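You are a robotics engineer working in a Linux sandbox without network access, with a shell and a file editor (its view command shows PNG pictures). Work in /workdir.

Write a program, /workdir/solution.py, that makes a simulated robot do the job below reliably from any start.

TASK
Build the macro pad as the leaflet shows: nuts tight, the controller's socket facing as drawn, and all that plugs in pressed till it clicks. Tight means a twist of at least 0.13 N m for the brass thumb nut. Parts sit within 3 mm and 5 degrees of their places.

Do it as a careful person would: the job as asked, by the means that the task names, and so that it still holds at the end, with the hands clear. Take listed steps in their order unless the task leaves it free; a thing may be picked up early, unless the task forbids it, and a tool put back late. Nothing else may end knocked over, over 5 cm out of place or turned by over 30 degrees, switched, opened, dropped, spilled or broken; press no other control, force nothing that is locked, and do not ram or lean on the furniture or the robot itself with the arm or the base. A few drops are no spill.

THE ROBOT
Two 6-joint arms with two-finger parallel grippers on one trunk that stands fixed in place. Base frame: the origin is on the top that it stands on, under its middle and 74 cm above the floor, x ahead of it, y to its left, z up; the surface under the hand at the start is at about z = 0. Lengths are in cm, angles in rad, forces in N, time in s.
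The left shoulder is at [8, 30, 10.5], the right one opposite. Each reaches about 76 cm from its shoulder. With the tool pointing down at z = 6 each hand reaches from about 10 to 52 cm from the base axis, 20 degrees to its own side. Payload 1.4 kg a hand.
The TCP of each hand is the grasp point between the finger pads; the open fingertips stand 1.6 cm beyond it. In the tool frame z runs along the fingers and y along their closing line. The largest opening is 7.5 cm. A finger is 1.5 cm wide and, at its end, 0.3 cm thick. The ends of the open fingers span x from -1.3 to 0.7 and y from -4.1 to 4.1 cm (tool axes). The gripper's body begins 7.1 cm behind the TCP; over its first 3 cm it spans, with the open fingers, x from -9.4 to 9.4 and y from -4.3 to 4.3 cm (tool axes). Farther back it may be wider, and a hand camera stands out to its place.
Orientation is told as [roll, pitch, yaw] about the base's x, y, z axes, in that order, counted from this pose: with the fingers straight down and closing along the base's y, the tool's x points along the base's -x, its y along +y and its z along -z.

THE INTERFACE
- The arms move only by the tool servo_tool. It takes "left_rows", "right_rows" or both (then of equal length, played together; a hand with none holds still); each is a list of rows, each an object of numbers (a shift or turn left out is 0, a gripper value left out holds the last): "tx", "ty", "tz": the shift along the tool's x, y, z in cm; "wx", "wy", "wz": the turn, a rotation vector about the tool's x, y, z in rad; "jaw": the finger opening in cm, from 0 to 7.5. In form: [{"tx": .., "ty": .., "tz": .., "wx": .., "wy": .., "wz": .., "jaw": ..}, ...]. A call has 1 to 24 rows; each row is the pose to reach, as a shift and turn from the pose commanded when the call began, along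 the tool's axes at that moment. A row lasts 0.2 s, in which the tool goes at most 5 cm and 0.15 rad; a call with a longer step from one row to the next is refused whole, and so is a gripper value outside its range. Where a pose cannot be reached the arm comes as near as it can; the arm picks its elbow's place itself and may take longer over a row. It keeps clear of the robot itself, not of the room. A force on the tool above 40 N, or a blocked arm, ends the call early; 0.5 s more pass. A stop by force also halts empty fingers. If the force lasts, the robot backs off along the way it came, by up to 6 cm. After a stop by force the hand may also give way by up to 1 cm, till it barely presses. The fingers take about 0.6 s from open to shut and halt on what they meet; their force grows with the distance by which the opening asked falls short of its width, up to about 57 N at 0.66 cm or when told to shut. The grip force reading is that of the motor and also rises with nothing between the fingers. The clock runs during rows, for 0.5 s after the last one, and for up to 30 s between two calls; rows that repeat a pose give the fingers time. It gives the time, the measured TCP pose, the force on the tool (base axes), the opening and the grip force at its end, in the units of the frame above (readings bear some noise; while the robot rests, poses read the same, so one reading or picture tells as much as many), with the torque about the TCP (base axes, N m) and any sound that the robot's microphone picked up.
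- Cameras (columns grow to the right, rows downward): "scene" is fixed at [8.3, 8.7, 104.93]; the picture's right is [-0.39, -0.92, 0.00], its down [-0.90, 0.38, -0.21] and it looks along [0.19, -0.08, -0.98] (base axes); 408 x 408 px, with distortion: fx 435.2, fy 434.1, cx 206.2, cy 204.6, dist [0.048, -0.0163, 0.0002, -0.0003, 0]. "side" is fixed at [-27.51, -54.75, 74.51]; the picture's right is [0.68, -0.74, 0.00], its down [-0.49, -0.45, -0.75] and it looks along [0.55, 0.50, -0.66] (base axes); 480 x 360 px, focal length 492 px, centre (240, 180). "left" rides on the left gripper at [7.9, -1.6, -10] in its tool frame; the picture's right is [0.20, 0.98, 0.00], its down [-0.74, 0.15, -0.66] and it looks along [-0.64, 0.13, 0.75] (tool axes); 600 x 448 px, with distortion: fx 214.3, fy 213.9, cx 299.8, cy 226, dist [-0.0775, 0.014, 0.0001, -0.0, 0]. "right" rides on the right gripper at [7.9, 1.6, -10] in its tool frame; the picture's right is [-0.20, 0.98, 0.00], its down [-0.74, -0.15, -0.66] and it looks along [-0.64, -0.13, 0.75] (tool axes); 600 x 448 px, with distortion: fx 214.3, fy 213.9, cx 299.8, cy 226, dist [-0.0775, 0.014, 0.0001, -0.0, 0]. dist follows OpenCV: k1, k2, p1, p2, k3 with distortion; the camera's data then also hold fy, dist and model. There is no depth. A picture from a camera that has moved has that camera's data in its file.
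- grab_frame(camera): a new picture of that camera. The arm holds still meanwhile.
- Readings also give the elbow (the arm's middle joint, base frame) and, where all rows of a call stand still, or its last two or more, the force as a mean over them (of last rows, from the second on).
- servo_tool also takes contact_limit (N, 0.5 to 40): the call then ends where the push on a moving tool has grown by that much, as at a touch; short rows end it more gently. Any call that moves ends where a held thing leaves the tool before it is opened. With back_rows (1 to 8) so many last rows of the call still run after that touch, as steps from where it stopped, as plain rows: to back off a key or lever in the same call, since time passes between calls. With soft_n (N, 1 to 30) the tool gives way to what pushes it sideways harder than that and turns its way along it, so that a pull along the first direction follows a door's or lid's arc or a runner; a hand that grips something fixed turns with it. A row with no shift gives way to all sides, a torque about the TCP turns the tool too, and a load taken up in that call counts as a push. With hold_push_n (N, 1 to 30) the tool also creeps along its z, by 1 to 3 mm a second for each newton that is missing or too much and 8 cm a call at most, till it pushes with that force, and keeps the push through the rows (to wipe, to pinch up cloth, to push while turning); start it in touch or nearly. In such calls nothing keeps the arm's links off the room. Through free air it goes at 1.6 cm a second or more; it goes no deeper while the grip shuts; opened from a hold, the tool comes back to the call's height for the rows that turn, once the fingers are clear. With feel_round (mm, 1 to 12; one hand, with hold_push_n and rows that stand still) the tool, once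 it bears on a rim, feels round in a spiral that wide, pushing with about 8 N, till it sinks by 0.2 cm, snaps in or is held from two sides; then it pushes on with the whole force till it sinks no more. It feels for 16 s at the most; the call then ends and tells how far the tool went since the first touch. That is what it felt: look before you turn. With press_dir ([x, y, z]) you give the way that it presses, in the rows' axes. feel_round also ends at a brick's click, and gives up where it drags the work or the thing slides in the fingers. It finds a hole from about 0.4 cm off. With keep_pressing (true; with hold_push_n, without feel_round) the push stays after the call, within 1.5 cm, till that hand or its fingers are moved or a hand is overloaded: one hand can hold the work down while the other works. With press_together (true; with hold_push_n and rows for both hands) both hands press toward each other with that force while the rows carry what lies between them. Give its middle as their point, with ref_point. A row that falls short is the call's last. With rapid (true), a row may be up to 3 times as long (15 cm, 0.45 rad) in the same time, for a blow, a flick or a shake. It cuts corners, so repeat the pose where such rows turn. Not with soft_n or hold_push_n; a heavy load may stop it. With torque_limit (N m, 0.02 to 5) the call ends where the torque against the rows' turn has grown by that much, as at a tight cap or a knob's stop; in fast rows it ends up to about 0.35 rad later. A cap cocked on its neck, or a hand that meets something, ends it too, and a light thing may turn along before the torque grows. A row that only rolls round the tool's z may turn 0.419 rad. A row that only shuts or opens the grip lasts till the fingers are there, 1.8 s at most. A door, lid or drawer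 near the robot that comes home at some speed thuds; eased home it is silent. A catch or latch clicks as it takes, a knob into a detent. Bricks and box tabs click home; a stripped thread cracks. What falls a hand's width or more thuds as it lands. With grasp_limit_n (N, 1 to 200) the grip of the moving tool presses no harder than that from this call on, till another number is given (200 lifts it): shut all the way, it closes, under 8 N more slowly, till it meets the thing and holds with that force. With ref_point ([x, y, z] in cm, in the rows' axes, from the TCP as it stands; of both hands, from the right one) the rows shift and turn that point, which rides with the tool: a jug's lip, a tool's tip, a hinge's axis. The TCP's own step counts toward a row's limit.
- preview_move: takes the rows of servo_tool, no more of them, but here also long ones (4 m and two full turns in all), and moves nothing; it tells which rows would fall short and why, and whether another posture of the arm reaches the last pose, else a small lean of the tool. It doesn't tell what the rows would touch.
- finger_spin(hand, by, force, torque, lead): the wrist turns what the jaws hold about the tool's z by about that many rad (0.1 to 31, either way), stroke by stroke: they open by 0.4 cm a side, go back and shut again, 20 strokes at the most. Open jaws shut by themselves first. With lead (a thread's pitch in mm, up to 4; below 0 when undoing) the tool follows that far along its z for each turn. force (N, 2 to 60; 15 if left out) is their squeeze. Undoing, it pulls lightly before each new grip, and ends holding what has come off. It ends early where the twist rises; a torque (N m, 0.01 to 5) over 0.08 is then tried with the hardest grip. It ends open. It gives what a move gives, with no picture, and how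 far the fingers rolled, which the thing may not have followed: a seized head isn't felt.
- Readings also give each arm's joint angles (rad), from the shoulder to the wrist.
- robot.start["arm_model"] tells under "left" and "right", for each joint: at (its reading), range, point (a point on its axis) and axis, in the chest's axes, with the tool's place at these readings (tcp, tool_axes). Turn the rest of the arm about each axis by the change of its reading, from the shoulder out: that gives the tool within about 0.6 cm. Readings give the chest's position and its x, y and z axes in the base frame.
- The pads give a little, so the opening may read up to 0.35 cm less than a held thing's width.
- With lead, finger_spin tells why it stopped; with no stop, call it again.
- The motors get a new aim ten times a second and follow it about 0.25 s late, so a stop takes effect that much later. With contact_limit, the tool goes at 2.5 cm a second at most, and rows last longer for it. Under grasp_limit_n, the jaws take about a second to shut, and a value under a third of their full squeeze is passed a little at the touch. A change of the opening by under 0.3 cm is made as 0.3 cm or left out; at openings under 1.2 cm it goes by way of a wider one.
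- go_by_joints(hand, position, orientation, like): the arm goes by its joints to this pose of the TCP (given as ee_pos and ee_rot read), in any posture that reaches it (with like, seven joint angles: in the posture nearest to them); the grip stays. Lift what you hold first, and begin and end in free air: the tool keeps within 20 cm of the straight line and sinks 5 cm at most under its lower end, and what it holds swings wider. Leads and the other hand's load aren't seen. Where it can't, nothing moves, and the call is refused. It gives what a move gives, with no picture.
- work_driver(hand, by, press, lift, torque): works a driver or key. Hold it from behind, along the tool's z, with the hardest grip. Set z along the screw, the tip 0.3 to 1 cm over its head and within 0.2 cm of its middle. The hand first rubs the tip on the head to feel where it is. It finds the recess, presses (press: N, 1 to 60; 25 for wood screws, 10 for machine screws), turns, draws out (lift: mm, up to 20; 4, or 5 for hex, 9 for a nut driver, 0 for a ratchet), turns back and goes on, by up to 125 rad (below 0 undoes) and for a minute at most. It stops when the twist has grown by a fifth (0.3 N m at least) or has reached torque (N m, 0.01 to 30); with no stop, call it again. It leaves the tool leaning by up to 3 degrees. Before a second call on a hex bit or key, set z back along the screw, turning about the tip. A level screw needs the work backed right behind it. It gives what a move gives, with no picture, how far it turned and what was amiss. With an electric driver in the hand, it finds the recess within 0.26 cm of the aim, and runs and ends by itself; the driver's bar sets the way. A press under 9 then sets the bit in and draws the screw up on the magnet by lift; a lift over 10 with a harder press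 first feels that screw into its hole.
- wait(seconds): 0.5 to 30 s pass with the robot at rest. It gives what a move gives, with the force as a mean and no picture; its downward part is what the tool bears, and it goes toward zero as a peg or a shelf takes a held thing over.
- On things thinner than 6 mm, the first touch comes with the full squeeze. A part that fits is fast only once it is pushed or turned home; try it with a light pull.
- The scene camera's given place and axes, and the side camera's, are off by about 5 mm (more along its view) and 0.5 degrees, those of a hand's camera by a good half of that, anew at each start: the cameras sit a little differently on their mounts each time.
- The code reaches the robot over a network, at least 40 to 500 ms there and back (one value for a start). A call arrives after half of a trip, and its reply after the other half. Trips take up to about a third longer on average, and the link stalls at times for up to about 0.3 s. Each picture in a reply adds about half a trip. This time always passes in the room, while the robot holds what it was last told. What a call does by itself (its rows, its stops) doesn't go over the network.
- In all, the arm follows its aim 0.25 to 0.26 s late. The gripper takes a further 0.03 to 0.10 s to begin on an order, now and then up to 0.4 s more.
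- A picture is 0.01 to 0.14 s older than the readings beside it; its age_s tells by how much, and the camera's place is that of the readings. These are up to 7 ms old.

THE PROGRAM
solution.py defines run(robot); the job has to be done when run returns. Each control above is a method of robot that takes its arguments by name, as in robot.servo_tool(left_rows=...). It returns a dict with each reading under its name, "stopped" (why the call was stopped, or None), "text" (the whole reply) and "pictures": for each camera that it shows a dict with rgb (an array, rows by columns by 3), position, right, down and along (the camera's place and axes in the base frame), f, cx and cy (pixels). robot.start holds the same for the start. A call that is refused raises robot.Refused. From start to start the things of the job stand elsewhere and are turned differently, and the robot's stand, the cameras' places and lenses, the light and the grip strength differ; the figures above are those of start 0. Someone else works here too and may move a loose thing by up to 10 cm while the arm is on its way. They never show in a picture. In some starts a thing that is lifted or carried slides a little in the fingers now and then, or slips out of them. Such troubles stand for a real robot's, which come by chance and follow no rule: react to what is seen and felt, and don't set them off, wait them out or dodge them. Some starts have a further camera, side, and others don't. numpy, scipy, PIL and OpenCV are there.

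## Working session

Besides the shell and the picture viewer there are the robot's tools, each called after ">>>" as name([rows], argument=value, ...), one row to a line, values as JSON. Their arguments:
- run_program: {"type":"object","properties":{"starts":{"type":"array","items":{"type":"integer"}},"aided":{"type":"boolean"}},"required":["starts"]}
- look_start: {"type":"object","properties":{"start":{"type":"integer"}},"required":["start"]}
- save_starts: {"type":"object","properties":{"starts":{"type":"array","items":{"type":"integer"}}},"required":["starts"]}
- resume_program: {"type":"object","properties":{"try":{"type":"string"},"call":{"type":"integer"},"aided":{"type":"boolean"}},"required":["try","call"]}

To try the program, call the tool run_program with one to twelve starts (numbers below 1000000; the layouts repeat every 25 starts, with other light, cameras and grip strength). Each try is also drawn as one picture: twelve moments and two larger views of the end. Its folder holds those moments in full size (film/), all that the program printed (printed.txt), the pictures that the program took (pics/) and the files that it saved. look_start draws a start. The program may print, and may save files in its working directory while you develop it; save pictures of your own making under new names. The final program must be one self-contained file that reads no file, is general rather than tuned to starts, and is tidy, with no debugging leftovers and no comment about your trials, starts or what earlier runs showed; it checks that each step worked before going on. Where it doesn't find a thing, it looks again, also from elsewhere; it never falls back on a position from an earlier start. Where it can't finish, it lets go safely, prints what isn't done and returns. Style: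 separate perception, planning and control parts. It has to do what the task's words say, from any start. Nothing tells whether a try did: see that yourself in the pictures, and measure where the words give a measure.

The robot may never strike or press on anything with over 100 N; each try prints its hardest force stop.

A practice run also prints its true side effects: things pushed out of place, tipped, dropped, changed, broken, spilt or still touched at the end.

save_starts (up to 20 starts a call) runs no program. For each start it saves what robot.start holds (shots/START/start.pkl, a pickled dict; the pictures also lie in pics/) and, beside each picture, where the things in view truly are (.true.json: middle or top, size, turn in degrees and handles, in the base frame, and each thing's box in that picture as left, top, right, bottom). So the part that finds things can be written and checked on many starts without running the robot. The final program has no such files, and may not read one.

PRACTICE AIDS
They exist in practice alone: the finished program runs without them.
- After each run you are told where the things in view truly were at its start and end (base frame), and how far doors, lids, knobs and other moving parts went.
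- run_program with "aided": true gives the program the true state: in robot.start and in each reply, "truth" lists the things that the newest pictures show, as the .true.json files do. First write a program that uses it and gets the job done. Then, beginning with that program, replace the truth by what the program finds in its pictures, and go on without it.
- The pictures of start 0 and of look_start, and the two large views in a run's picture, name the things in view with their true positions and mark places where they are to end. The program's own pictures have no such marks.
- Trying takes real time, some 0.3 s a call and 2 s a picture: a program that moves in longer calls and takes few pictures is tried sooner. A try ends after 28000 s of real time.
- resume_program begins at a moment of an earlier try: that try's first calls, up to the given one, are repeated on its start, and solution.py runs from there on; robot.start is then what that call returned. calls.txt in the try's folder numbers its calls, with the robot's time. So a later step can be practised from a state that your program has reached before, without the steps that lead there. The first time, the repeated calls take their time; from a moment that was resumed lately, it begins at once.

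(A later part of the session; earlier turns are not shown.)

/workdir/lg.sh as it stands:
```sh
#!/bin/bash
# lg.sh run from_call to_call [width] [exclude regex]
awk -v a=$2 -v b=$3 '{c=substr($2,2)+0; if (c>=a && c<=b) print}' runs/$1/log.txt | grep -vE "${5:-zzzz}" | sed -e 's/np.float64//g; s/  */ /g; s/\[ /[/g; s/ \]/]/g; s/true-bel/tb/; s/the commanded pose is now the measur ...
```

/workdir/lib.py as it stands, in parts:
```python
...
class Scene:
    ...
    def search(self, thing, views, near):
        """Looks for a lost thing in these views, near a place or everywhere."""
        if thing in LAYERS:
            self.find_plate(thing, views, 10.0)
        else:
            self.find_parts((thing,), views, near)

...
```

```bash
cd /workdir && grep -h -A4 "take circuit board" runs/06[0-5]*/log.txt | grep -E "take circuit" | awk '{print $0}' | grep -E "at \[ ?5\.|at \[ ?-5\." | cut -c1-160 | head; grep -n "KNOB_U\|STICK_TOP =" src/25_kit.py | head -5; ./lg.sh 065_start83 560 830 200 | grep -v -E "permits|tour" | head -100
```

```text
 218.3 c137 take circuit board [ 16.34 -30.23   0.14] y96 t0.2 right cost 2.9 yaw 0 at [5.71 0.   1.78] pitch 11 fit=True touch=False
 127.9 c57 take circuit board [ 29.53 -26.91   1.41] y-0 t0.7 right cost 1.7 yaw 90 at [5.4  0.31 1.78] pitch 11 fit=True touch=False
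 192.5 c107 take circuit board [ 26.53 -50.89   1.35] y-74 t0.1 right cost 1.7 yaw 90 at [5.4  0.   1.73] pitch 0 fit=True touch=False
 137.1 c81 take circuit board [ 12.97 -55.96   0.16] y-131 t0.1 right cost 0.8 yaw 0 at [5.4  0.   1.73] pitch 0 fit=True touch=False
 124.6 c66 take circuit board [ 39.88 -29.21   1.51] y-71 t0.0 right cost 0.8 yaw 90 at [5.4  0.   1.73] pitch 0 fit=True touch=False
 163.9 c98 take circuit board [ 25.   -75.83   0.26] y-179 t0.4 right cost 3.0 yaw 90 at [ 5.4  -0.61  1.77] pitch 23 fit=True touch=False
 124.9 c61 take circuit board [ 20.41 -32.28   1.31] y-78 t14.2 right cost 1.4 yaw 90 at [5.4  0.31 1.78] pitch 11 fit=True touch=False
 129.7 c86 take circuit board [ 37.1  -19.86   1.53] y109 t0.4 right cost 0.8 yaw 180 at [5.4  0.   1.73] pitch 0 fit=True touch=False
 192.2 c135 take circuit board [ 14.7  -42.55  -0.21] y94 t2.0 right cost 1.4 yaw 180 at [5.09 0.   1.78] pitch 11 fit=True touch=False
 206.7 c144 take circuit board [ 10.78 -43.89   0.17] y41 t0.1 right cost 0.8 yaw 180 at [5.4  0.   1.73] pitch 0 fit=True touch=False
6:STICK_TOP = 1.2
7:CONTROLLER_U, KNOB_U = -5.8, 5.4
105:BOARD = Plate("circuit board", ("board",), 0.16, fittings=[(CONTROLLER_U, 0.85, 1.6, 0.5), (KNOB_U, 0.6, 0.6, 2.0)],
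106:              telltales=np.vstack([slab(0.15, 0.3, 0.6, u=KNOB_U + 0.2), slab(0.4, 1.45, 0.35, u=CONTROLLER_U)]))
109:                     [(CONTROLLER_U, 1.0, 1.8), (KNOB_U, 0.75, 0.75)] + [(u, 0.7, 0.7) for u in KEY_U.values()],
 929.0 c569 shut w2.83 tips 0.31 moved -0.10
 929.0 c569 closed w2.83 gf51.4 F[-0.4, -0.6, 0.4] [-0.02 0.16 0.11 -0.18 0.04 -0.14]
 930.6 c571 in hand NO 0/0 [0. 0. 0. 0. 0. 0.] tb [0.05 0.24 0.08] dy0 tilt8
 930.6 c571 taken w2.83 gf51.3 F[-0.5, 0.8, -1.4] held [-0.06 0. 0.09 0. 0. 0.] tb [0.05 0.24 0.08] dy0 tilt8
 930.6 c571 put display [18. 5. 0.] y174 t0.0
 939.5 c578 put [18.02 5.04 0.] y174 t0.0 tb [0.08 -0.04 0.01] dy-0 tilt0
 939.5 c578 search display 1 views: [17.91 4.83 0.] y-5 t0.0 tb [0.19 0.17 0.01] dy-1 tilt0
 939.5 c578 take display [17.91 4.83 0.] y-5 t0.0 left cost 0.0 yaw 0 at [0. 0. 1.98] pitch 0 fit=True touch=False
 951.3 c582 confirm [0.12 0.16 0. 0. 0. -1.28] tb [0.05 0.01 0.01] dy0 tilt0 ['ay 0.96']
 962.1 c593 ! ['stopped in row 1 (left hand): the force on the tool passed its limit at 40 N (the readings are from after the stop); ']
 962.1 c593 TROUBLE stopped in row 1 (left hand): the force on the tool passed its limit at 40 N (the readings are from after the stop);  ['take', 'close_on', 'shut', 'set_jaw', 'play']
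 962.1 c593 fingers [18. 4.81 3.3] y174 t179.0 w0.84 gf54.9 F[0.9, -1.0, -0.2]
 964.4 c596 take display [18.05 4.99 0.] y-6 t0.0 right cost 1.1 yaw 180 at [0. 0. 1.98] pitch 0 fit=True touch=False
 975.5 c600 confirm NO tb [-0.25 0.01 1.01] dy-3 tilt92 []
 977.0 c602 confirm NO tb [-0.25 0.01 1.01] dy-3 tilt92 ['ay 0.67']
 978.6 c603 take display [17.11 3.82 0.] y-17 t0.0 left cost 0.0 yaw 0 at [0. 0. 1.98] pitch 0 fit=True touch=False
 989.5 c607 confirm NO tb [0.69 1.18 1.01] dy8 tilt92 []
 991.1 c609 confirm NO tb [0.69 1.18 1.01] dy8 tilt92 []
 993.9 c612 confirm NO tb [0.69 1.18 1.01] dy8 tilt92 ['ay 0.75']
 995.6 c613 take display [18.66 3.58 0.] y37 t0.0 left cost 0.0 yaw 0 at [0. 0. 1.98] pitch 0 fit=True touch=False
 998.1 c615 confirm NO tb [-0.86 1.42 1.01] dy-46 tilt92 ['ay 0.77']
 998.1 c615 take display [18.33 6.01 0.] y-30 t0.0 left cost 0.0 yaw 0 at [0. 0. 1.98] pitch 0 fit=True touch=False
1002.3 c617 confirm NO tb [-0.53 -1.01 1.01] dy21 tilt92 []
1004.0 c619 confirm NO tb [-0.53 -1.01 1.01] dy21 tilt92 []
1006.9 c622 confirm NO tb [-0.53 -1.01 1.01] dy21 tilt92 ['ay 0.81']
1008.7 c623 take display [18.55 4.68 0.] y49 t0.0 left cost 0.0 yaw 0 at [0. 0. 1.98] pitch 0 fit=True touch=False
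1012.1 c625 confirm NO tb [-0.75 0.32 1.01] dy-58 tilt92 ['ay 0.69']
1012.1 c625 take display [18.15 5.98 0.] y154 t0.0 right cost 1.1 yaw 0 at [0. 0. 1.98] pitch 0 fit=True touch=False
1022.8 c628 confirm NO tb [-0.35 -0.98 1.01] dy17 tilt92 ['ay 0.67']
1022.8 c628 take display [16.31 5.29 0.] y75 t0.0 left cost 0.0 yaw 180 at [0. 0. 1.98] pitch 0 fit=True touch=False
1034.4 c631 confirm NO tb [1.49 -0.29 1.01] dy-84 tilt92 ['ay 0.67']
1034.4 c631 take display [17.92 4.11 0.] y12 t0.0 left cost 0.8 yaw 0 at [0. 0. 1.98] pitch 0 fit=True touch=False
1039.5 c633 confirm NO tb [-0.12 0.89 1.01] dy-21 tilt92 ['ay 0.67']
1039.5 c633 TROUBLE the display could not be taken [   'insert', 'fetch']
1039.5 c633 take display [18.62 5.49 0.] y-52 t0.0 left cost 0.8 yaw 0 at [0. 0. 1.98] pitch 0 fit=True touch=False
1043.5 c635 confirm NO tb [-0.82 -0.49 1.01] dy43 tilt92 []
1045.1 c637 confirm NO tb [-0.82 -0.49 1.01] dy43 tilt92 []
1048.0 c640 confirm NO tb [-0.82 -0.49 1.01] dy43 tilt92 ['ay 0.88']
1049.9 c641 take display [17.75 3.94 0.] y39 t0.0 left cost 0.0 yaw 0 at [0. 0. 1.98] pitch 0 fit=True touch=False
1053.4 c643 confirm NO tb [0.05 1.06 1.01] dy-48 tilt92 ['ay 0.77']
1053.4 c643 take display [18.25 5.85 0.] y144 t0.0 right cost 2.7 yaw 0 at [0. 0. 1.98] pitch 0 fit=True touch=False
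1063.9 c646 confirm NO tb [-0.45 -0.85 1.01] dy27 tilt92 ['ay 0.69']
1063.9 c646 take display [16.98 5.75 0.] y36 t0.0 left cost 0.0 yaw 0 at [0. 0. 1.98] pitch 0 fit=True touch=False
1074.1 c649 confirm NO tb [0.82 -0.75 1.01] dy-45 tilt92 ['ay 0.65']
1074.1 c649 take display [18.48 5.63 0.] y136 t0.0 left cost 4.0 yaw 180 at [0. 0. 1.98] pitch 0 fit=True touch=False
1079.0 c651 confirm NO tb [-0.68 -0.63 1.01] dy35 tilt92 []
1080.8 c653 confirm NO tb [-0.68 -0.63 1.01] dy35 tilt92 []
1083.7 c656 confirm NO tb [-0.68 -0.63 1.01] dy35 tilt92 ['ay 0.71']
1085.6 c657 take display [18.52 3.71 0.] y52 t0.0 left cost 1.6 yaw 180 at [0. 0. 1.98] pitch 0 fit=True touch=False
1089.0 c659 confirm NO tb [-0.72 1.29 1.01] dy-61 tilt92 []
1090.7 c661 confirm NO tb [-0.72 1.29 1.01] dy-61 tilt92 ['ay 0.66']
1092.5 c662 take display [17.14 4.77 0.] y129 t0.0 left cost 0.0 yaw 180 at [0. 0. 1.98] pitch 0 fit=True touch=False
1095.6 c664 confirm NO tb [0.66 0.23 1.01] dy42 tilt92 []
1097.3 c666 confirm NO tb [0.66 0.23 1.01] dy42 tilt92 []
1099.8 c669 confirm NO tb [0.66 0.23 1.01] dy42 tilt92 ['ay 0.69']
1101.7 c670 take display [18.34 4.46 0.] y42 t0.0 left cost 2.4 yaw 180 at [0. 0. 1.98] pitch 0 fit=True touch=False
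1105.2 c672 confirm NO tb [-0.54 0.54 1.01] dy-51 tilt92 []
1107.1 c674 confirm NO tb [-0.54 0.54 1.01] dy-51 tilt92 ['ay 0.84']
1108.8 c675 TROUBLE the display could not be taken [   'insert', 'fetch']
1108.8 c675 take display [17.15 4. 0.] y109 t0.0 left cost 0.8 yaw 180 at [0. 0. 1.98] pitch 0 fit=True touch=False
1111.8 c677 confirm NO tb [0.65 1. 1.01] dy62 tilt92 []
1113.5 c679 confirm NO tb [0.65 1. 1.01] dy62 tilt92 []
1116.3 c682 confirm NO tb [0.65 1. 1.01] dy62 tilt92 ['ay 0.70']
1118.4 c683 take display [20.03 4.72 0.] y154 t0.0 left cost 0.0 yaw 180 at [0. 0. 1.98] pitch 0 fit=True touch=False
1120.7 c685 confirm NO tb [-2.23 0.28 1.01] dy17 tilt92 []
1122.7 c687 confirm NO tb [-2.23 0.28 1.01] dy17 tilt92 []
1125.3 c690 confirm NO tb [-2.23 0.28 1.01] dy17 tilt92 []
1128.0 c693 confirm NO tb [-2.23 0.28 1.01] dy17 tilt92 []
1129.9 c694 search display 1 views: None
1143.6 c701 search display 3 views: None
1215.8 c736 search display 16 views: None
1215.8 c736 TROUBLE the display is not to be seen [ 'insert', 'fetch', 'uncover', 'locate']
1215.8 c736 search display 1 views: None
1238.3 c744 search display 3 views: None
1300.5 c777 search display 16 views: None
1300.5 c777 TROUBLE the display is not to be seen [ 'insert', 'fetch', 'uncover', 'locate']
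1300.5 c777 search display#0 1 views: [18.35 5.81 0.] y-51 t0.0 tb [-0.55 -0.81 1.01] dy42 tilt92
1300.5 c777 take display#0 [18.35 5.81 0.] y-51 t0.0 left cost 4.8 yaw 0 at [0.33 0. 1.91] pitch 16 fit=False touch=False
1313.4 c780 confirm NO tb [-0.55 -0.81 0.87] dy42 tilt92 []
1315.3 c782 confirm NO tb [-0.55 -0.81 0.87] dy42 tilt92 []
1318.1 c785 confirm NO tb [-0.55 -0.81 0.87] dy42 tilt92 ['ay 0.75']
1320.1 c786 take display [17.68 3.03 0.] y-6 t0.0 left cost 0.0 yaw 0 at [0. 0. 1.98] pitch 0 fit=True touch=False
1322.5 c788 confirm NO tb [0.12 1.97 1.01] dy-3 tilt92 []
1324.1 c790 confirm NO tb [0.12 1.97 1.01] dy-3 tilt92 []
1326.7 c793 confirm NO tb [0.12 1.97 1.01] dy-3 tilt92 ['ay 0.68']
1328.7 c794 take display [19.1 3.82 0.] y58 t0.0 right cost 1.9 yaw 0 at [0. 0. 1.98] pitch 0 fit=True touch=False
1336.9 c797 confirm NO tb [-1.3 1.18 1.01] dy-67 tilt92 ['ay 0.84']
1336.9 c797 take display [18.24 6.09 0.] y147 t0.0 right cost 4.0 yaw -90 at [0. 0. 1.86] pitch 0 fit=False touch=False
1340.0 c799 confirm [-0.26 0.06 0. 0. 0. -11.95] tb [-0.63 -0.89 1.01] dy36 tilt92 ['ay 0.65']
1349.7 c808 shut w0.0 tips 0.22 moved -0.01
1349.7 c808 TROUBLE the fingers have missed the display ['insert', 'fetch', 'put_aside', 'take', 'close_on']
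1349.7 c808 fingers [18.44 5.88 1.78] y-135 t179.9 w0.0 gf10.9 F[0.4, -0.8, -0.3]
1352.2 c811 take display [18.43 5.89 0.] y135 t0.0 right cost 5.1 yaw 0 at [0. 0. 1.98] pitch 0 fit=True touch=False
1356.6 c813 confirm NO tb [-1.13 -2.49 0.01] dy36 tilt0 ['ay 0.96']
1356.6 c813 take display [17.1 3.45 0.] y171 t0.0 right cost 1.9 yaw 0 at [0. 0. 1.98] pitch 0 fit=True touch=False
1359.9 c815 confirm [-0.09 0.12 0. 0. 0. 0.] tb [0.13 0.07 0.01] dy0 tilt0 ['ay 0.95']
1370.7 c825 shut w2.88 tips 0.47 moved 0.03
1370.7 c825 closed w2.88 gf50.4 F[0.2, -1.0, 0.6] [0.01 0.04 -0.05 -0.2 0.23 0.2]
1372.4 c827 in hand ok 22/22 [-0.12 -0. 0. 0. 0. -0.] tb [0.18 0.2 0.06] dy0 tilt2
1372.4 c827 taken w2.88 gf50.8 F[-0.3, 0.4, -1.0] held [0.15 -0. -0.05 -0. 0. 0.] tb [0.18 0.19 0.06] dy0 tilt2
```

```bash
cd /workdir && ./lg.sh 065_start83 990 1030 260 | grep -v -E "permits|tour" | head -30; echo; ./lg.sh 065_start91 618 640 240 | head -20; echo;  ./lg.sh 065_start98 700 725 240 | head -20; grep -h -B1 -A1 "has slipped" runs/06[0-5]*/log.txt | grep TROUBLE | sed 's/.*TROUBLE//' | sed "s/'_run_code', //; s/'<module>', //" | sort | uniq -c | sort -rn | head -40
```

```text
1633.8 c994 put [32.08 8.88 0.] y-50 t0.0 tb [0.12 0.12 0.05] dy-0 tilt0
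1633.8 c994 search green switch 1 views: [32.13 9.06 0.] y41 t0.0 tb [0.07 -0.06 0.05] dy-1 tilt0
1633.8 c994 take green switch [32.13 9.06 0.] y41 t0.0 right cost 0.5 yaw -90 at [0. 0. 2.4] pitch 0 fit=True touch=False
1643.5 c997 confirm [-0.13 -0. 0. 0. 0. 0.62] tb [0.17 0.04 0.05] dy-1 tilt0 ['ch 0.98']
1655.2 c1007 shut w0.27 tips 1.18 moved 0.19
1660.5 c1011 shut w1.34 tips 0.94 moved -0.01
1660.5 c1011 closed w1.34 gf55.2 F[0.6, 0.0, 0.6] [0.1 0.05 -0.1 -0.13 0.18 0.19]
1662.2 c1013 in hand NO 11/17 [0.1 -0.07 0. -0. -0. -0.] tb [0.08 0.11 0.04] dy0 tilt0
1662.2 c1013 taken w1.34 gf55.4 F[-1.2, -1.1, -0.1] held [0. -0.11 -0.1 0. 0. 0.] tb [0.08 0.11 0.04] dy0 tilt0
1667.5 c1015 in hand ok 12/17 [0.07 -0.06 -0. -0. -0. 0.] tb [-0.01 0.11 -0.04] dy0 tilt0
1667.5 c1015 pad 147/164 good=True [-0.02 0.02 -0.04 -0.08]
1673.2 c1021 in hand NO 3/24 [0.63 0.05 -0. 0. 0. -0.] tb [-0.05 0.12 0.01] dy0 tilt0
1673.2 c1021 pad 127/142 good=True [-0.01 0.01 -0.09 -0.2]
1673.2 c1021 rim [-0.22 0.39 0.5] held moved [0.02 -0.07 0.08] w1.34 gf55.1 F[-0.5, 0.7, 6.4] tb [-0.07 0.07 0.09] dy0 tilt0 yaw 180 True err [-0.04 0.08]
1676.8 c1023 ! ['stopped in row 3 (right hand): the held thing left the tool; ']
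1676.8 c1023 TROUBLE the green switch has slipped [ 'insert', 'seek', 'nudge', 'play']
1676.8 c1023 held [23.99 -9.94 2.52] y170 t1.0 tb [0.02 0.05 -1.07] dy-0 tilt0 w0.0 gf0.0 F[0.2, 0.0, 1.9]
1679.0 c1026 search green switch 1 views: None

1025.6 c618 confirm [-0.14 -0.18 0. 0. 0. 0.29] tb [0.03 0.08 0.05] dy-0 tilt0 ['ch 0.99']
1036.2 c627 shut w1.36 tips 0.99 moved 0.08
1041.6 c631 ! ['stopped in row 1 (right hand): the force on the tool passed its limit at 40 N (the readings are from after the stop); ']
1041.6 c631 TROUBLE stopped in row 1 (right hand): the force on the tool passed its limit at 40 N (the readings are from after the stop);  ['close_on', 'correct_depth', 'shut', 'set_jaw', 'play']
1041.6 c631 fingers [11.85 -63.14 3.] y34 t179.5 w0.31 gf26.9 F[-0.3, 0.8, 0.5]
1044.0 c634 take yellow switch [11.87 -63.18 0.] y34 t0.0 right cost 0.3 yaw -90 at [0. 0. 2.4] pitch 0 fit=True touch=False
1048.2 c636 confirm [0. -0.2 0. 0. 0. -0.71] tb [-0.08 0.05 0.05] dy0 tilt0 ['ch 0.96']

1306.4 c701 home True [0.03 -0.17 0.04] w1.34 gf57.0 F[-0.5, 0.4, -0.1] tb [0.06 0.07 0.09] dy-0 tilt0
1309.3 c703 ===== 17 plug in the blue switch (real 2804 s, cpu 72)
1309.3 c703 take blue switch [24.28 -43.03 0.] y47 t0.0 right cost 0.0 yaw 0 at [0. 0. 2.4] pitch 0 fit=True touch=False
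1314.0 c705 confirm [0.02 -0. 0. 0. 0. 1.16] tb [0.1 0.12 0.05] dy-0 tilt0 ['ch 0.90']
1329.2 c717 ! ['stopped in row 1 (right hand): the force on the tool passed its limit at 40 N (the readings are from after the stop); ']
1329.2 c717 TROUBLE stopped in row 1 (right hand): the force on the tool passed its limit at 40 N (the readings are from after the stop);  ['take', 'close_on', 'shut', 'set_jaw', 'play']
1329.2 c717 fingers [24.57 -43.35 3.23] y-132 t178.8 w0.0 gf0.0 F[0.9, -0.3, 1.0]
1332.0 c720 take blue switch [24.3 -43.02 0.] y48 t0.0 right cost 0.0 yaw -90 at [0. 0. 2.4] pitch 0 fit=True touch=False
1336.5 c722 confirm [0.02 -0.01 0. 0. 0. 0.04] tb [0.08 0.11 0.05] dy-0 tilt0 ['ch 0.96']
      2  the top frame has slipped ['thread', 'look_past', 'travel', 'follow', 'play']
      2  the top frame has slipped ['lay', 'lower', 'thread', 'follow', 'play']
      2  the red switch has slipped ['insert', 'touch_rim', 'travel', 'follow', 'play']
      2  the controller has slipped ['insert', 'touch_rim', 'travel', 'follow', 'play']
      2  the base has slipped ['set_up_base', 'put_aside', 'take', 'follow', 'play']
      1  the yellow switch has slipped ['insert', 'touch_rim', 'travel', 'follow', 'play']
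      1  the top frame has slipped ['lay', 'lower', 'thread', 'nudge', 'play']
      1  the spacer has slipped ['thread', 'look_past', 'travel', 'follow', 'play']
      1  the red switch has slipped ['insert', 'fetch', 'take', 'follow', 'play']
      1  the knob has slipped ['insert', 'touch_rim', 'travel', 'follow', 'play']
      1  the green switch has slipped ['insert', 'fetch', 'take', 'follow', 'play']
      1  the green switch has slipped ['attempt', 'insert', 'seek', 'nudge', 'play']
      1  the display has slipped ['put_aside', 'put_down', 'settle', 'follow', 'play']
      1  the cork sheet has slipped ['thread', 'look_past', 'travel', 'follow', 'play']
      1  the circuit board has slipped ['put_aside', 'put_down', 'settle', 'follow', 'play']
```

```bash
cd /workdir && sed -n 95,205p src/25_kit.py; cat > tmp/sw.py <<'EOF'
import glob,re,sys
for f in sorted(glob.glob('/workdir/runs/06[25]*/log.txt')):
    cur=None; out=[]
    for l in open(f):
        if ' take ' in l:
            cur = [] if re.search(r'take \w+ switch .*fit=True',l) else None
            if cur is not None: out.append(cur)
        elif cur is not None:
            m=re.search(r'shut w([\d.]+) tips ([\d.]+) moved (\S+)',l)
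            if m: cur.append(f'{m[1]}@{m[2]}')
            m=re.search(r' rim .*err \[(.*)\]',l)
            if m: cur.append('e'+m[1].split()[-1])
            if 'TROUBLE' in l: cur.append('T')
    print(f.split('/')[-2][4:], ' | '.join(' '.join(c) for c in out))
EOF
python3 tmp/sw.py
```

```text
        return inside

    def relief(self, local, margin):
        """How far above its frame's plane it reaches within a margin of these points."""
        return np.max([height * (np.abs(local[..., 0] - u) < half_u + margin) * (np.abs(local[..., 1]) < half_v + margin)
                       for u, half_u, half_v, height in self.fittings] + [0 * local[..., 0]], 0)


BASE = Plate("base", ("grey",), 0.89, fittings=[(u, 0.3, 0.3, POST_TOP - 0.89) for u in (-POST_U, POST_U)], holed=False)
CORK = Plate("cork sheet", ("cork",), 0.2)
BOARD = Plate("circuit board", ("board",), 0.16, fittings=[(CONTROLLER_U, 0.85, 1.6, 0.5), (KNOB_U, 0.6, 0.6, 2.0)],
              telltales=np.vstack([slab(0.15, 0.3, 0.6, u=KNOB_U + 0.2), slab(0.4, 1.45, 0.35, u=CONTROLLER_U)]))
SPACER = Plate("spacer", ("white",), 0.2, [(0, 7.15, 2.0)])
SWITCH_PLATE = Plate("switch plate", ("white",), 0.3,
                     [(CONTROLLER_U, 1.0, 1.8), (KNOB_U, 0.75, 0.75)] + [(u, 0.7, 0.7) for u in KEY_U.values()],
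                     telltales=np.vstack([slab(0.4, 1.25, 0, u=CONTROLLER_U), slab(0.05, 0.3, 0, u=-3.55)]))
TOP_FRAME = Plate("top frame", ("orange", "paled"), 0.3, [(0, 7.15, 2.0)])
LAYERS = (BASE, CORK, BOARD, SPACER, SWITCH_PLATE, TOP_FRAME)
LAYER_TOP = dict(zip(LAYERS, np.cumsum([plate.thickness for plate in LAYERS])))
HALF_TURN = flat_pose(yaw=math.pi)


class Part:
    """A small part.  Its frame's origin is the middle of its foot; its axes are the pad's once it is in place."""

    def __init__(self, name, shades, turns, body, trim=(), share=0.4, least=0.55, solids=(), topples=()):
        self.name, self.shades = name, shades      # its own shade, then others that it shows
        self.share = share                         # the least part of it that has its own shade
        self.least = least                         # the least score at which something counts as this part
        self.turns = turns                         # in how many ways it looks the same; 0 if it is round
        self.corners = np.vstack(body)
        self.trim = trim                           # solids on the body that have another colour
        self.solids = solids                       # all of it from the foot up, each solid with its paint
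        self.half_sizes, self.rest, self.top = self.corners[:, :2].max(0), 0.0, self.corners[:, 2].max()
        self.balls = np.array([(0, 0, 0.8, 1.0)])
        self.whole, self.lie = self, np.eye(4)
        self.toppled = [Toppled(self, angle) for angle in topples]

    def relief(self, local, margin):
        return self.top

    def outline(self, seen, rough):
        """The same as a plate's, along the part's silhouette."""
        pixels = seen(self.corners)
        loop = cv2.convexHull(pixels.astype(np.float32), returnPoints=False)[:, 0]
        loop = np.r_[loop, loop[0]]
        edges = np.diff(pixels[loop], axis=0)
        arc = np.r_[0, np.cumsum(np.linalg.norm(edges, axis=1))]
        places = (np.arange(40) + 0.5) * arc[-1] / 40
        points = np.stack([np.interp(places, arc, values) for values in self.corners[loop].T], 1)
        along = unit(edges)[np.clip(np.searchsorted(arc, places) - 1, 0, len(edges) - 1)]
        return points, np.c_[along[:, 1], -along[:, 0]], np.zeros(40), np.ones(40)


class Toppled(Part):
    """A part that has fallen over about its v axis, taken as a thing of its own with a level frame."""

    def __init__(self, part, angle):
        def lie(tilt):
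            corners = carry(pose(rotation([0, tilt, 0])), np.vstack([solid for solid, _ in part.solids]))
            return pose(rotation([0, tilt, 0]), [-(corners[:, 0].max() + corners[:, 0].min()) / 2, 0, -corners[:, 2].min()])

        super().__init__(part.name, part.shades, part.turns if angle == math.pi else 1,
                         [carry(lie(angle), solid) for solid, _ in part.solids], solids=part.solids)
        self.whole, self.lie = part, lie(angle)      # the part, and its pose in this frame
        self.roll = min(angle, 1.2)                  # how far a hand turns it back in one go
        self.righting = lie(angle - self.roll) @ inverse(self.lie)      # what that does to this frame


OWN, DARK, LIGHT = 1, 2, 3      # paints
NUT = Part("nut", ("yellow", "glare"), 0, [disc(0.87, 0.3, 1.23), disc(0.8, 1.3)], [disc(0.2, 1.3)], share=0.05)
KNOB = Part("knob", ("black", "neutral"), 0, [disc(1.0, 0, 1.48), disc(0.9, 1.58)], share=0.2, least=0.7)
CONTROLLER = Part("controller", ("blue", "sheen"), 1, [slab(0.9, 1.7, 0.64, 0.8)],
                  [slab(0.42, 0.33, 0.8, 1.1, v=1.45)] + [slab(0.06, 0.8, 0.8, 1.2, u=u) for u in (-0.42, 0.42)]
                  + [slab(0.48, 0.06, 0.8, 1.2, v=v) for v in (-0.74, 0.74)], share=0.1, least=0.4)
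DISPLAY_SOLIDS = [(slab(0.2, 0.55, 0, 0.57), DARK), (slab(0.74, 1.49, 0.57, 0.72), OWN), (slab(0.6, 1.27, 0.72, 0.98), DARK)]
DISPLAY = Part("display", ("purple", "neutral", "black"), 2, [solid for solid, _ in DISPLAY_SOLIDS[1:]], share=0.12, least=0.65,
               solids=DISPLAY_SOLIDS, topples=(0.785,))
SWITCH_BODY = np.vstack([slab(0.775, 0.775, 0.47, 0.57), slab(0.71, 0.71, 0.92), slab(0.59, 0.59, 1.12)])
SWITCH_STEM = disc(0.17, 1.12, 1.5)
SWITCHES = {colour: Part(colour + " switch", (colour,), 4, [SWITCH_BODY], [SWITCH_STEM], topples=(1.29, 1.68, 2.42),
                         solids=[(slab(0.66, 0.66, 0, 0.47), DARK), (SWITCH_BODY, OWN), (SWITCH_STEM, LIGHT)]) for colour in KEY_U}
CAP_BODY = np.vstack([slab(0.875, 0.875, 0), slab(0.835, 0.835, 0.5), slab(0.655, 0.655, 1.08)])
CAPS = {colour: Part(colour + " keycap", (colour,), 4, [CAP_BODY], [disc(0.38, 1.08)], topples=(1.88, math.pi),
                     solids=[(CAP_BODY, OWN), (disc(0.3, 1.08, 1.09), LIGHT)]) for colour in KEY_U}
PARTS = (NUT, KNOB, CONTROLLER, DISPLAY, *SWITCHES.values(), *CAPS.values())


class Seat:
    """Where a small part goes."""

    def __init__(self, part, layer, u, height, rim, mouth):
        self.part, self.layer = part, layer      # the layer that carries it
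        self.place = np.array([u, 0.0, height])
        self.rim = rim                           # how much higher the part stands if it misses the seat
        self.drop = rim - mouth                  # how far it sinks from there once it has found it


NUT_SEATS = [Seat(NUT, BASE, u, 2.05, 1.15, 0.53) for u in (-POST_U, POST_U)]
PLUG_SEATS = ([Seat(CONTROLLER, BOARD, CONTROLLER_U, 1.25, 0.5, 0.14), Seat(DISPLAY, BOARD, CONTROLLER_U, 2.05, 0.38, 0.16)]
              + [Seat(SWITCHES[colour], SWITCH_PLATE, u, 1.25, 0.5, 0.14) for colour, u in KEY_U.items()]
              + [Seat(CAPS[colour], SWITCH_PLATE, u, 2.42, 0.33, 0.13) for colour, u in KEY_U.items()]
              + [Seat(KNOB, BOARD, KNOB_U, 2.2, 1.05, 0.1)])


def turned_like(thing, frame, other):
    """Of the poses in which a thing looks as it does in the one given, the nearest to another."""
    gap = wrapped(yaw_of(other) - yaw_of(frame))
    return frame @ flat_pose(yaw=gap - wrapped(gap, 2 * math.pi / thing.turns) if thing.turns else gap)


start52 0.27@1.23 1.36@0.82 e0.03 | 1.36@0.85 e-0.03 | 1.36@0.91 e-0.05 | 1.36@0.91 e-0.06
start53 1.37@0.96 e-0.23 | 1.37@0.87 T | 1.37@0.88 e-0.33 | 1.37@0.97 1.37@0.95 e-0.17 | 1.37@0.76 e-0.22
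start54 1.36@0.83 e0.14 | 0.31@1.18 0.27@1.39 1.44@0.42 1.44@0.61 e-0.04 | 1.36@0.70 1.36@0.79 e0.09 | 1.36@0.80 e0.07
start55 1.36@0.79 e0.09 | 1.36@1.00 1.36@0.94 e0.13 e0.13 e0.13 e0.13 T | 1.36@0.81 e0.08 | 1.36@0.81 e0.14 |  | 1.36@0.91 e0.05
start64 1.37@0.74 e0.08 e0.08 e0.08 e0.08 e0.43 e0.44 e0.41 e0.45 T |  | 1.37@0.79 e0.42 e0.44 e0.42 e0.44 T | 1.37@0.81 e0.41 e0.43 e0.42 e0.44 T | 1.37@0.87 e0.41 e0.45 e0.43 e0.46 T | 0.3@1.27 1.37@0.70 1.37@0.85 e0.38 e0.38 e0.37 e0.38 T | 1.35@0.93 T T | 1.37@0.76 e0.44 | 0.29@1.28 1.44@0.59 1.37@0.78 e0.41 e0.41 e0.41 e0.41 e0.41 e0.41 e0.41 e0.41 T | 1.35@0.81 e0.41 e0.41 e0.41 e0.41 e0.41 e0.41 e0.41 e0.41 T | 0.3@1.26 T | 1.37@1.06 1.37@0.90 e0.22 e0.22 e0.22 e0.22 e0.22 e0.22 e0.22 e0.22 T | 1.37@0.78 e0.41 e0.41 e0.41 e0.41 e0.41 e0.41 e0.41 e0.41 T | 1.37@0.86 e0.41 e0.41 e0.41 e0.41 e0.41 e0.41 e0.41 e0.41 T | 1.35@1.12 1.35@0.90 e0.22 e0.22 e0.22 e0.22 e0.22 e0.22 e0.22 e0.22 T | 1.37@0.87 e-0.03 e-0.02
start65 0.31@1.26 1.42@0.66 1.43@0.66 1.36@0.68 e-0.1 | 1.36@0.79 e-0.11 | 1.36@0.87 e-0.16 | 1.36@0.99 1.36@0.92 e-0.12
start67 1.34@0.75 e0.07 e0.07 e0.06 e0.06 | 1.34@0.87 e-0.33 e0.03 | 1.34@0.99 0.29@1.23 1.34@0.69 1.34@0.73 e0.06 | 1.34@0.89 e0.02
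start68 
start70 1.36@0.76 e-0.02 | 1.36@0.88 e-0.11 e-0.08 | 0.31@1.17 1.36@0.63 1.36@0.73 e-0.08 | 1.36@0.69 1.36@0.73 e0.01
start72 1.36@0.93 e-0.1 e-0.1 | 1.36@0.85 e-0.13 | 1.36@0.90 e-0.03 | 1.36@0.82 e-0.08
start75 1.34@0.85 e0.1 | 1.34@0.80 e0.05 | 1.34@0.91 e0.06 | 0.28@1.21 1.34@0.63 1.34@0.72 1.34@0.79 e0.1
start76 1.36@0.80 e-0.03 | 1.36@0.82 e-0.04 | 1.36@0.84 e0.03 | 1.34@0.88 e-0.01
start101 1.34@0.95 T | 1.36@0.70 1.36@0.81 e0.05 | 1.36@0.77 e-0.04 | 0.27@1.18 1.43@0.59 1.36@0.76 e-0.01 | 0.31@1.17 1.36@0.86 e-0.03
start82 
start83 1.36@0.75 e0.08 | 1.34@0.85 e-0.04 e-0.04 e-0.04 e-0.05 | 1.34@0.82 | 0.27@1.18 1.34@0.94 e0.08 T T T
start84 1.35@0.88 e0.12 | 1.35@0.98 1.35@0.78 e0.04 | 1.35@1.00 0.3@1.26 1.42@0.63 1.35@0.69 e0.03 | 1.35@0.78 e0.04
start86 
start87 1.34@0.68 1.34@0.89 T | 1.34@0.92 e0.01 | 1.34@0.92 e-0.01 | 1.34@0.95 e-0.04 | 1.41@0.67 1.34@0.81 e-0.05
start88 1.34@0.91 e0.15 | 1.34@0.92 e0.14 | 1.34@0.84 e0.2 | T | 1.34@0.87 e0.11
start89 1.37@0.81 e0.05 | 1.33@0.85 e0.1 | 1.37@0.91 e-0.03 | 1.33@0.86 e-0.03
start91 1.36@0.75 e0.19 | 1.36@0.99 T | 1.36@0.92 e0.09 | 1.36@0.85 e0.04 | 1.36@0.82 e0.12
start93 1.37@0.92 e0.18 | 1.37@0.83 e0.2 | 1.37@0.78 e0.23 | 1.37@0.81 e0.27
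start96 1.36@0.78 e0.02 | 1.36@0.84 e0.01 | 1.36@0.98 1.34@0.96 T | 1.36@0.82 e-0.02 |  |  | 1.36@0.83 e0.
start98 0.36@1.15 0.3@1.11 1.44@0.41 1.34@0.72 e0.08 | 1.34@0.89 e0.09 | 1.34@0.85 e0.11 | T | 1.34@0.79 e0.09
```

```bash
cd /workdir && for r in runs/06[0-5]*; do grep -h -A14 -E "take circuit board.*at \[ ?5\." $r/log.txt | grep -v -E "permits|confirm|pad |in hand" | cut -c1-170 | awk '/=====/{exit} {print}' | head -9 | sed "s|^|${r:5:11} |"; done | head -70
```

```text
062_start53  218.3 c137 take circuit board [ 16.34 -30.23   0.14] y96 t0.2 right cost 2.9 yaw 0 at [5.71 0.   1.78] pitch 11 fit=True touch=False
062_start53  230.3 c147   taken w1.08 gf51.8 F[0.2, -0.3, -1.7] held [-0.01 -0.04 -0.03  0.   -0.16  0.32] true-bel [ 0.21  0.01 -0.06] dy-0 tilt1
062_start53  249.6 c156   wiggle [-0.02 -0.11 -0.25  0.14  0.51 -0.34] w1.08 gf52.1 F[-0.5, -0.1, -1.2]
062_start53  250.7 c158   thread True (0, 0) [-0.03 -0.06  1.61  0.19  0.39 -0.23] w1.08 gf51.8 F[1.0, 0.2, 1.2]
062_start53  254.6 c162   laid True 69/80 [ 0.01 -0.15  0.05 -0.23 -0.08 -0.11] true-bel [ 0.12 -0.08  0.02] dy-0 tilt0
062_start55  127.9 c57 take circuit board [ 29.53 -26.91   1.41] y-0 t0.7 right cost 1.7 yaw 90 at [5.4  0.31 1.78] pitch 11 fit=True touch=False
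062_start55  144.9 c70   taken w1.09 gf54.1 F[-1.0, 0.0, -1.8] held [-0.02  0.04 -0.03  0.04 -0.08 -0.16] true-bel [-0.01  0.01 -0.08] dy-0 tilt0
062_start55  163.2 c78   wiggle [ 0.19  0.13 -0.46  0.57  0.06  0.05] w1.09 gf54.2 F[-1.6, -0.6, -0.7]
062_start55  164.6 c80   thread True (0, 0) [0.15 0.16 1.42 0.69 0.31 0.07] w1.09 gf54.2 F[0.6, -0.3, -0.4]
062_start55  169.7 c84   laid True 120/138 [ 0.3   0.06  0.09 -0.77  0.37  0.11] true-bel [-0.01 -0.23  0.08] dy0 tilt0
062_start65  192.5 c107 take circuit board [ 26.53 -50.89   1.35] y-74 t0.1 right cost 1.7 yaw 90 at [5.4  0.   1.73] pitch 0 fit=True touch=False
062_start65  210.5 c121   taken w1.09 gf52.5 F[-0.7, -0.2, -1.2] held [0.01 0.1  0.08 0.11 0.31 0.16] true-bel [-0.11  0.   -0.11] dy-0 tilt1
062_start65  222.4 c129   thread True (0, 0) [-0.01 -0.04  1.07  0.14  0.13 -0.25] w1.09 gf52.6 F[0.2, -0.5, -0.4]
062_start65  226.6 c133   laid True 124/137 [ 0.1  -0.09  0.07 -0.6  -0.03 -0.25] true-bel [-0.06 -0.05  0.11] dy-1 tilt0
062_start67  137.1 c81 take circuit board [ 12.97 -55.96   0.16] y-131 t0.1 right cost 0.8 yaw 0 at [5.4  0.   1.73] pitch 0 fit=True touch=False
062_start67  154.1 c94   taken w1.07 gf58.2 F[-0.4, 0.1, -0.5] held [-0.1   0.01 -0.08 -0.09 -1.03  0.12] true-bel [ 0.06  0.11 -0.05] dy-0 tilt0
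062_start67  173.1 c103   wiggle [ 0.08  0.12 -0.54 -0.31 -0.16  0.14] w1.07 gf57.7 F[0.0, 0.3, -0.9]
062_start67  174.2 c105   thread True (0, 0) [ 0.11  0.03  1.24 -0.44 -0.2   0.12] w1.07 gf58.1 F[-0.4, -0.5, -0.5]
062_start67  178.1 c109   laid True 75/84 [-0.1   0.1   0.02 -0.66 -0.42  0.08] true-bel [0.05 0.04 0.09] dy-0 tilt0
062_start68  124.6 c66 take circuit board [ 39.88 -29.21   1.51] y-71 t0.0 right cost 0.8 yaw 90 at [5.4  0.   1.73] pitch 0 fit=True touch=False
062_start68  134.5 c75   taken w1.08 gf52.5 F[0.1, -0.2, -1.1] held [0.02 0.06 0.03 1.02 0.52 0.07] true-bel [ 0.07 -0.01 -0.05] dy-1 tilt0
062_start68  146.1 c81   wiggle [-0.07 -0.2  -0.08  0.37  0.52  0.47] w1.08 gf53.0 F[0.1, -0.3, 2.8]
062_start68  151.6 c82   wiggle [ 0.12 -0.11 -0.64  0.05 -0.2   0.19] w1.08 gf53.1 F[0.0, -0.3, -0.6]
062_start68  152.6 c84   thread True (0, 0) [ 0.06 -0.11  1.33  0.27 -0.01  0.26] w1.08 gf53.4 F[-0.5, 0.8, 0.1]
062_start68  156.3 c88   laid True 121/138 [ 0.11 -0.17  0.09 -0.49  0.   -0.08] true-bel [-0.15 -0.07  0.14] dy-0 tilt0
062_start70  163.9 c98 take circuit board [ 25.   -75.83   0.26] y-179 t0.4 right cost 3.0 yaw 90 at [ 5.4  -0.61  1.77] pitch 23 fit=True touch=False
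062_start70  178.2 c111   taken w1.05 gf59.7 F[-0.8, 1.4, -1.1] held [-0.03  0.04  0.05  0.01  0.23 -0.18] true-bel [-0.09  0.07 -0.06] dy-0 tilt1
062_start70  192.9 c119   wiggle [-0.05 -0.01 -0.52  0.08  0.52  0.14] w1.05 gf59.7 F[-0.3, 0.1, -1.1]
062_start70  194.0 c121   thread True (0, 0) [-0.06 -0.04  1.35  0.18  0.53  0.66] w1.05 gf59.8 F[0.5, -1.8, -0.1]
062_start70  197.9 c125   laid True 122/142 [ 0.09 -0.08  0.01 -0.48  0.13 -0.15] true-bel [-0.1  -0.02  0.04] dy-0 tilt0
065_start83  124.9 c61 take circuit board [ 20.41 -32.28   1.31] y-78 t14.2 right cost 1.4 yaw 90 at [5.4  0.31 1.78] pitch 11 fit=True touch=False
065_start83  140.5 c76   taken w1.07 gf54.6 F[-0.7, 0.1, -1.0] held [ 0.01 -0.01  0.08 -7.95  1.97  0.28] true-bel [-0.01  0.02 -0.02] dy-0 tilt5
065_start83  154.4 c84   wiggle [ 0.18 -0.04 -0.57  0.13  0.08  0.15] w1.07 gf55.3 F[-1.0, -0.1, 0.2]
065_start83  155.5 c86   thread True (0, 0) [ 0.13 -0.03  1.36  0.19 -0.48  0.  ] w1.07 gf55.4 F[-0.4, -0.3, -0.3]
065_start83  159.3 c90   laid True 122/138 [ 0.25 -0.05  0.07 -0.18  0.82  0.54] true-bel [ 0.11 -0.09  0.08] dy0 tilt0
065_start84  129.7 c86 take circuit board [ 37.1  -19.86   1.53] y109 t0.4 right cost 0.8 yaw 180 at [5.4  0.   1.73] pitch 0 fit=True touch=False
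065_start84  146.7 c98   taken w1.06 gf56.9 F[1.7, 0.7, -0.2] held [ 0.06  0.02 -0.11 -1.02 -0.47 -0.08] true-bel [ 0.33 -0.13 -0.11] dy-0 tilt1
065_start84  146.7 c98 put circuit board [ 15.   -43.     0.16] y94 t0.0
065_start84  151.4 c100    ! ['stopped in row 2 (right hand): the held thing left the tool; the commanded pose is now the measured one']
065_start84  151.4 c100 TROUBLE the circuit board has slipped ['put_aside', 'put_down', 'settle', 'follow', 'play']
065_start84  151.4 c100    held [ 15.01 -42.93   1.91] y94 t0.3 true-bel [ 0.1   0.43 -1.73] dy0 tilt0 w0.0 gf41.3 F[0.0, -0.6, 1.9]
065_start84  153.6 c103 take cork sheet [ 39.59 -17.48   1.39] y89 t0.2 right cost 3.0 yaw 0 at [0.   0.   0.96] pitch 0 fit=True touch=False
065_start84  170.5 c117   taken w5.54 gf11.2 F[2.1, 0.9, -0.2] held [ 0.07 -0.01  0.12  1.11 -0.24 -0.05] true-bel [ 0.26 -0.12 -0.12] dy-1 tilt0
065_start84 --
065_start88  206.7 c144 take circuit board [ 10.78 -43.89   0.17] y41 t0.1 right cost 0.8 yaw 180 at [5.4  0.   1.73] pitch 0 fit=True touch=False
065_start88  223.6 c155   taken w1.06 gf56.2 F[0.6, -0.8, -1.3] held [-0.02 -0.01  0.05 -0.35 -0.04 -0.14] true-bel [-0.09  0.14 -0.03] dy-0 tilt0
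065_start88  238.4 c163   thread True (0, 0) [-0.03  0.03  1.13  0.14  0.48 -0.21] w1.06 gf56.7 F[0.1, -0.5, 0.6]
065_start88  242.9 c167   laid True 72/86 [ 0.19 -0.05  0.06  0.09  0.07 -0.44] true-bel [ 0.15 -0.06  0.18] dy-1 tilt0
065_start91  144.6 c81 take circuit board [ 28.15 -66.18   1.24] y32 t22.4 right cost 1.4 yaw -90 at [5.4  0.   1.73] pitch 0 fit=True touch=False
065_start91  158.2 c93   taken w1.09 gf60.3 F[-2.1, 1.6, -1.2] held [ 0.05 -0.27  0.01 -0.84 -0.05  0.22] true-bel [-0.09 -0.07  0.08] dy0 tilt24
065_start91  171.6 c99   wiggle [ 0.15  0.04 -0.74  0.2  -0.37 -0.05] w1.09 gf59.9 F[-0.6, -0.1, -0.8]
065_start91  172.7 c101   thread True (0, 0) [ 0.04  0.06  1.21 -0.04 -0.12 -0.23] w1.09 gf60.3 F[-1.1, -0.3, 0.1]
065_start91  176.9 c105   laid True 127/138 [ 0.15  0.13  0.    0.24  0.21 -0.27] true-bel [-0.17  0.04  0.08] dy0 tilt0
065_start93  137.6 c61 take circuit board [ 39.85 -29.2    1.51] y-71 t0.1 right cost 0.8 yaw 90 at [5.4  0.   1.73] pitch 0 fit=True touch=False
065_start93  150.7 c71   taken w1.08 gf53.0 F[1.1, -0.2, -1.4] held [0.04 0.1  0.02 1.06 0.54 0.49] true-bel [ 0.1   0.07 -0.12] dy0 tilt0
065_start93  160.0 c78   thread True (0, 0) [-0.   -0.1   1.01 -0.36 -0.13 -0.17] w1.08 gf53.0 F[-2.2, -1.1, -0.9]
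065_start93  164.4 c82   laid True 126/137 [ 0.01 -0.05  0.12 -0.26  0.2  -0.18] true-bel [-0.04 -0.08  0.14] dy-0 tilt0
065_start98  190.2 c97 take circuit board [ 35.09 -45.3    1.07] y-92 t18.2 right cost 2.2 yaw 90 at [5.4  0.   1.73] pitch 0 fit=True touch=False
065_start98  211.6 c112   taken w1.07 gf57.0 F[-0.3, 0.0, -1.9] held [ 0.02 -0.12  0.09 -0.03  0.29  0.74] true-bel [ 0.06  0.14 -0.05] dy0 tilt17
065_start98  227.8 c119   wiggle [-0.   -0.15 -0.3  -0.3   0.35 -0.03] w1.07 gf57.0 F[-0.2, -1.0, 1.4]
065_start98  235.6 c122   wiggle [-0.06 -0.09 -0.71 -0.14  1.3  -0.59] w1.09 gf57.0 F[-1.3, -0.4, 2.3]
065_start98  242.1 c124   wiggle [-0.02  0.02 -0.54 -0.68  3.3  -0.5 ] w1.09 gf56.7 F[-0.6, -1.1, 0.5]
065_start98  243.7 c125   thread False (0, 0) [ 0.03  0.25  3.99 -0.28  3.25 -0.66] w1.08 gf57.1 F[-0.5, 0.3, -1.0]
```

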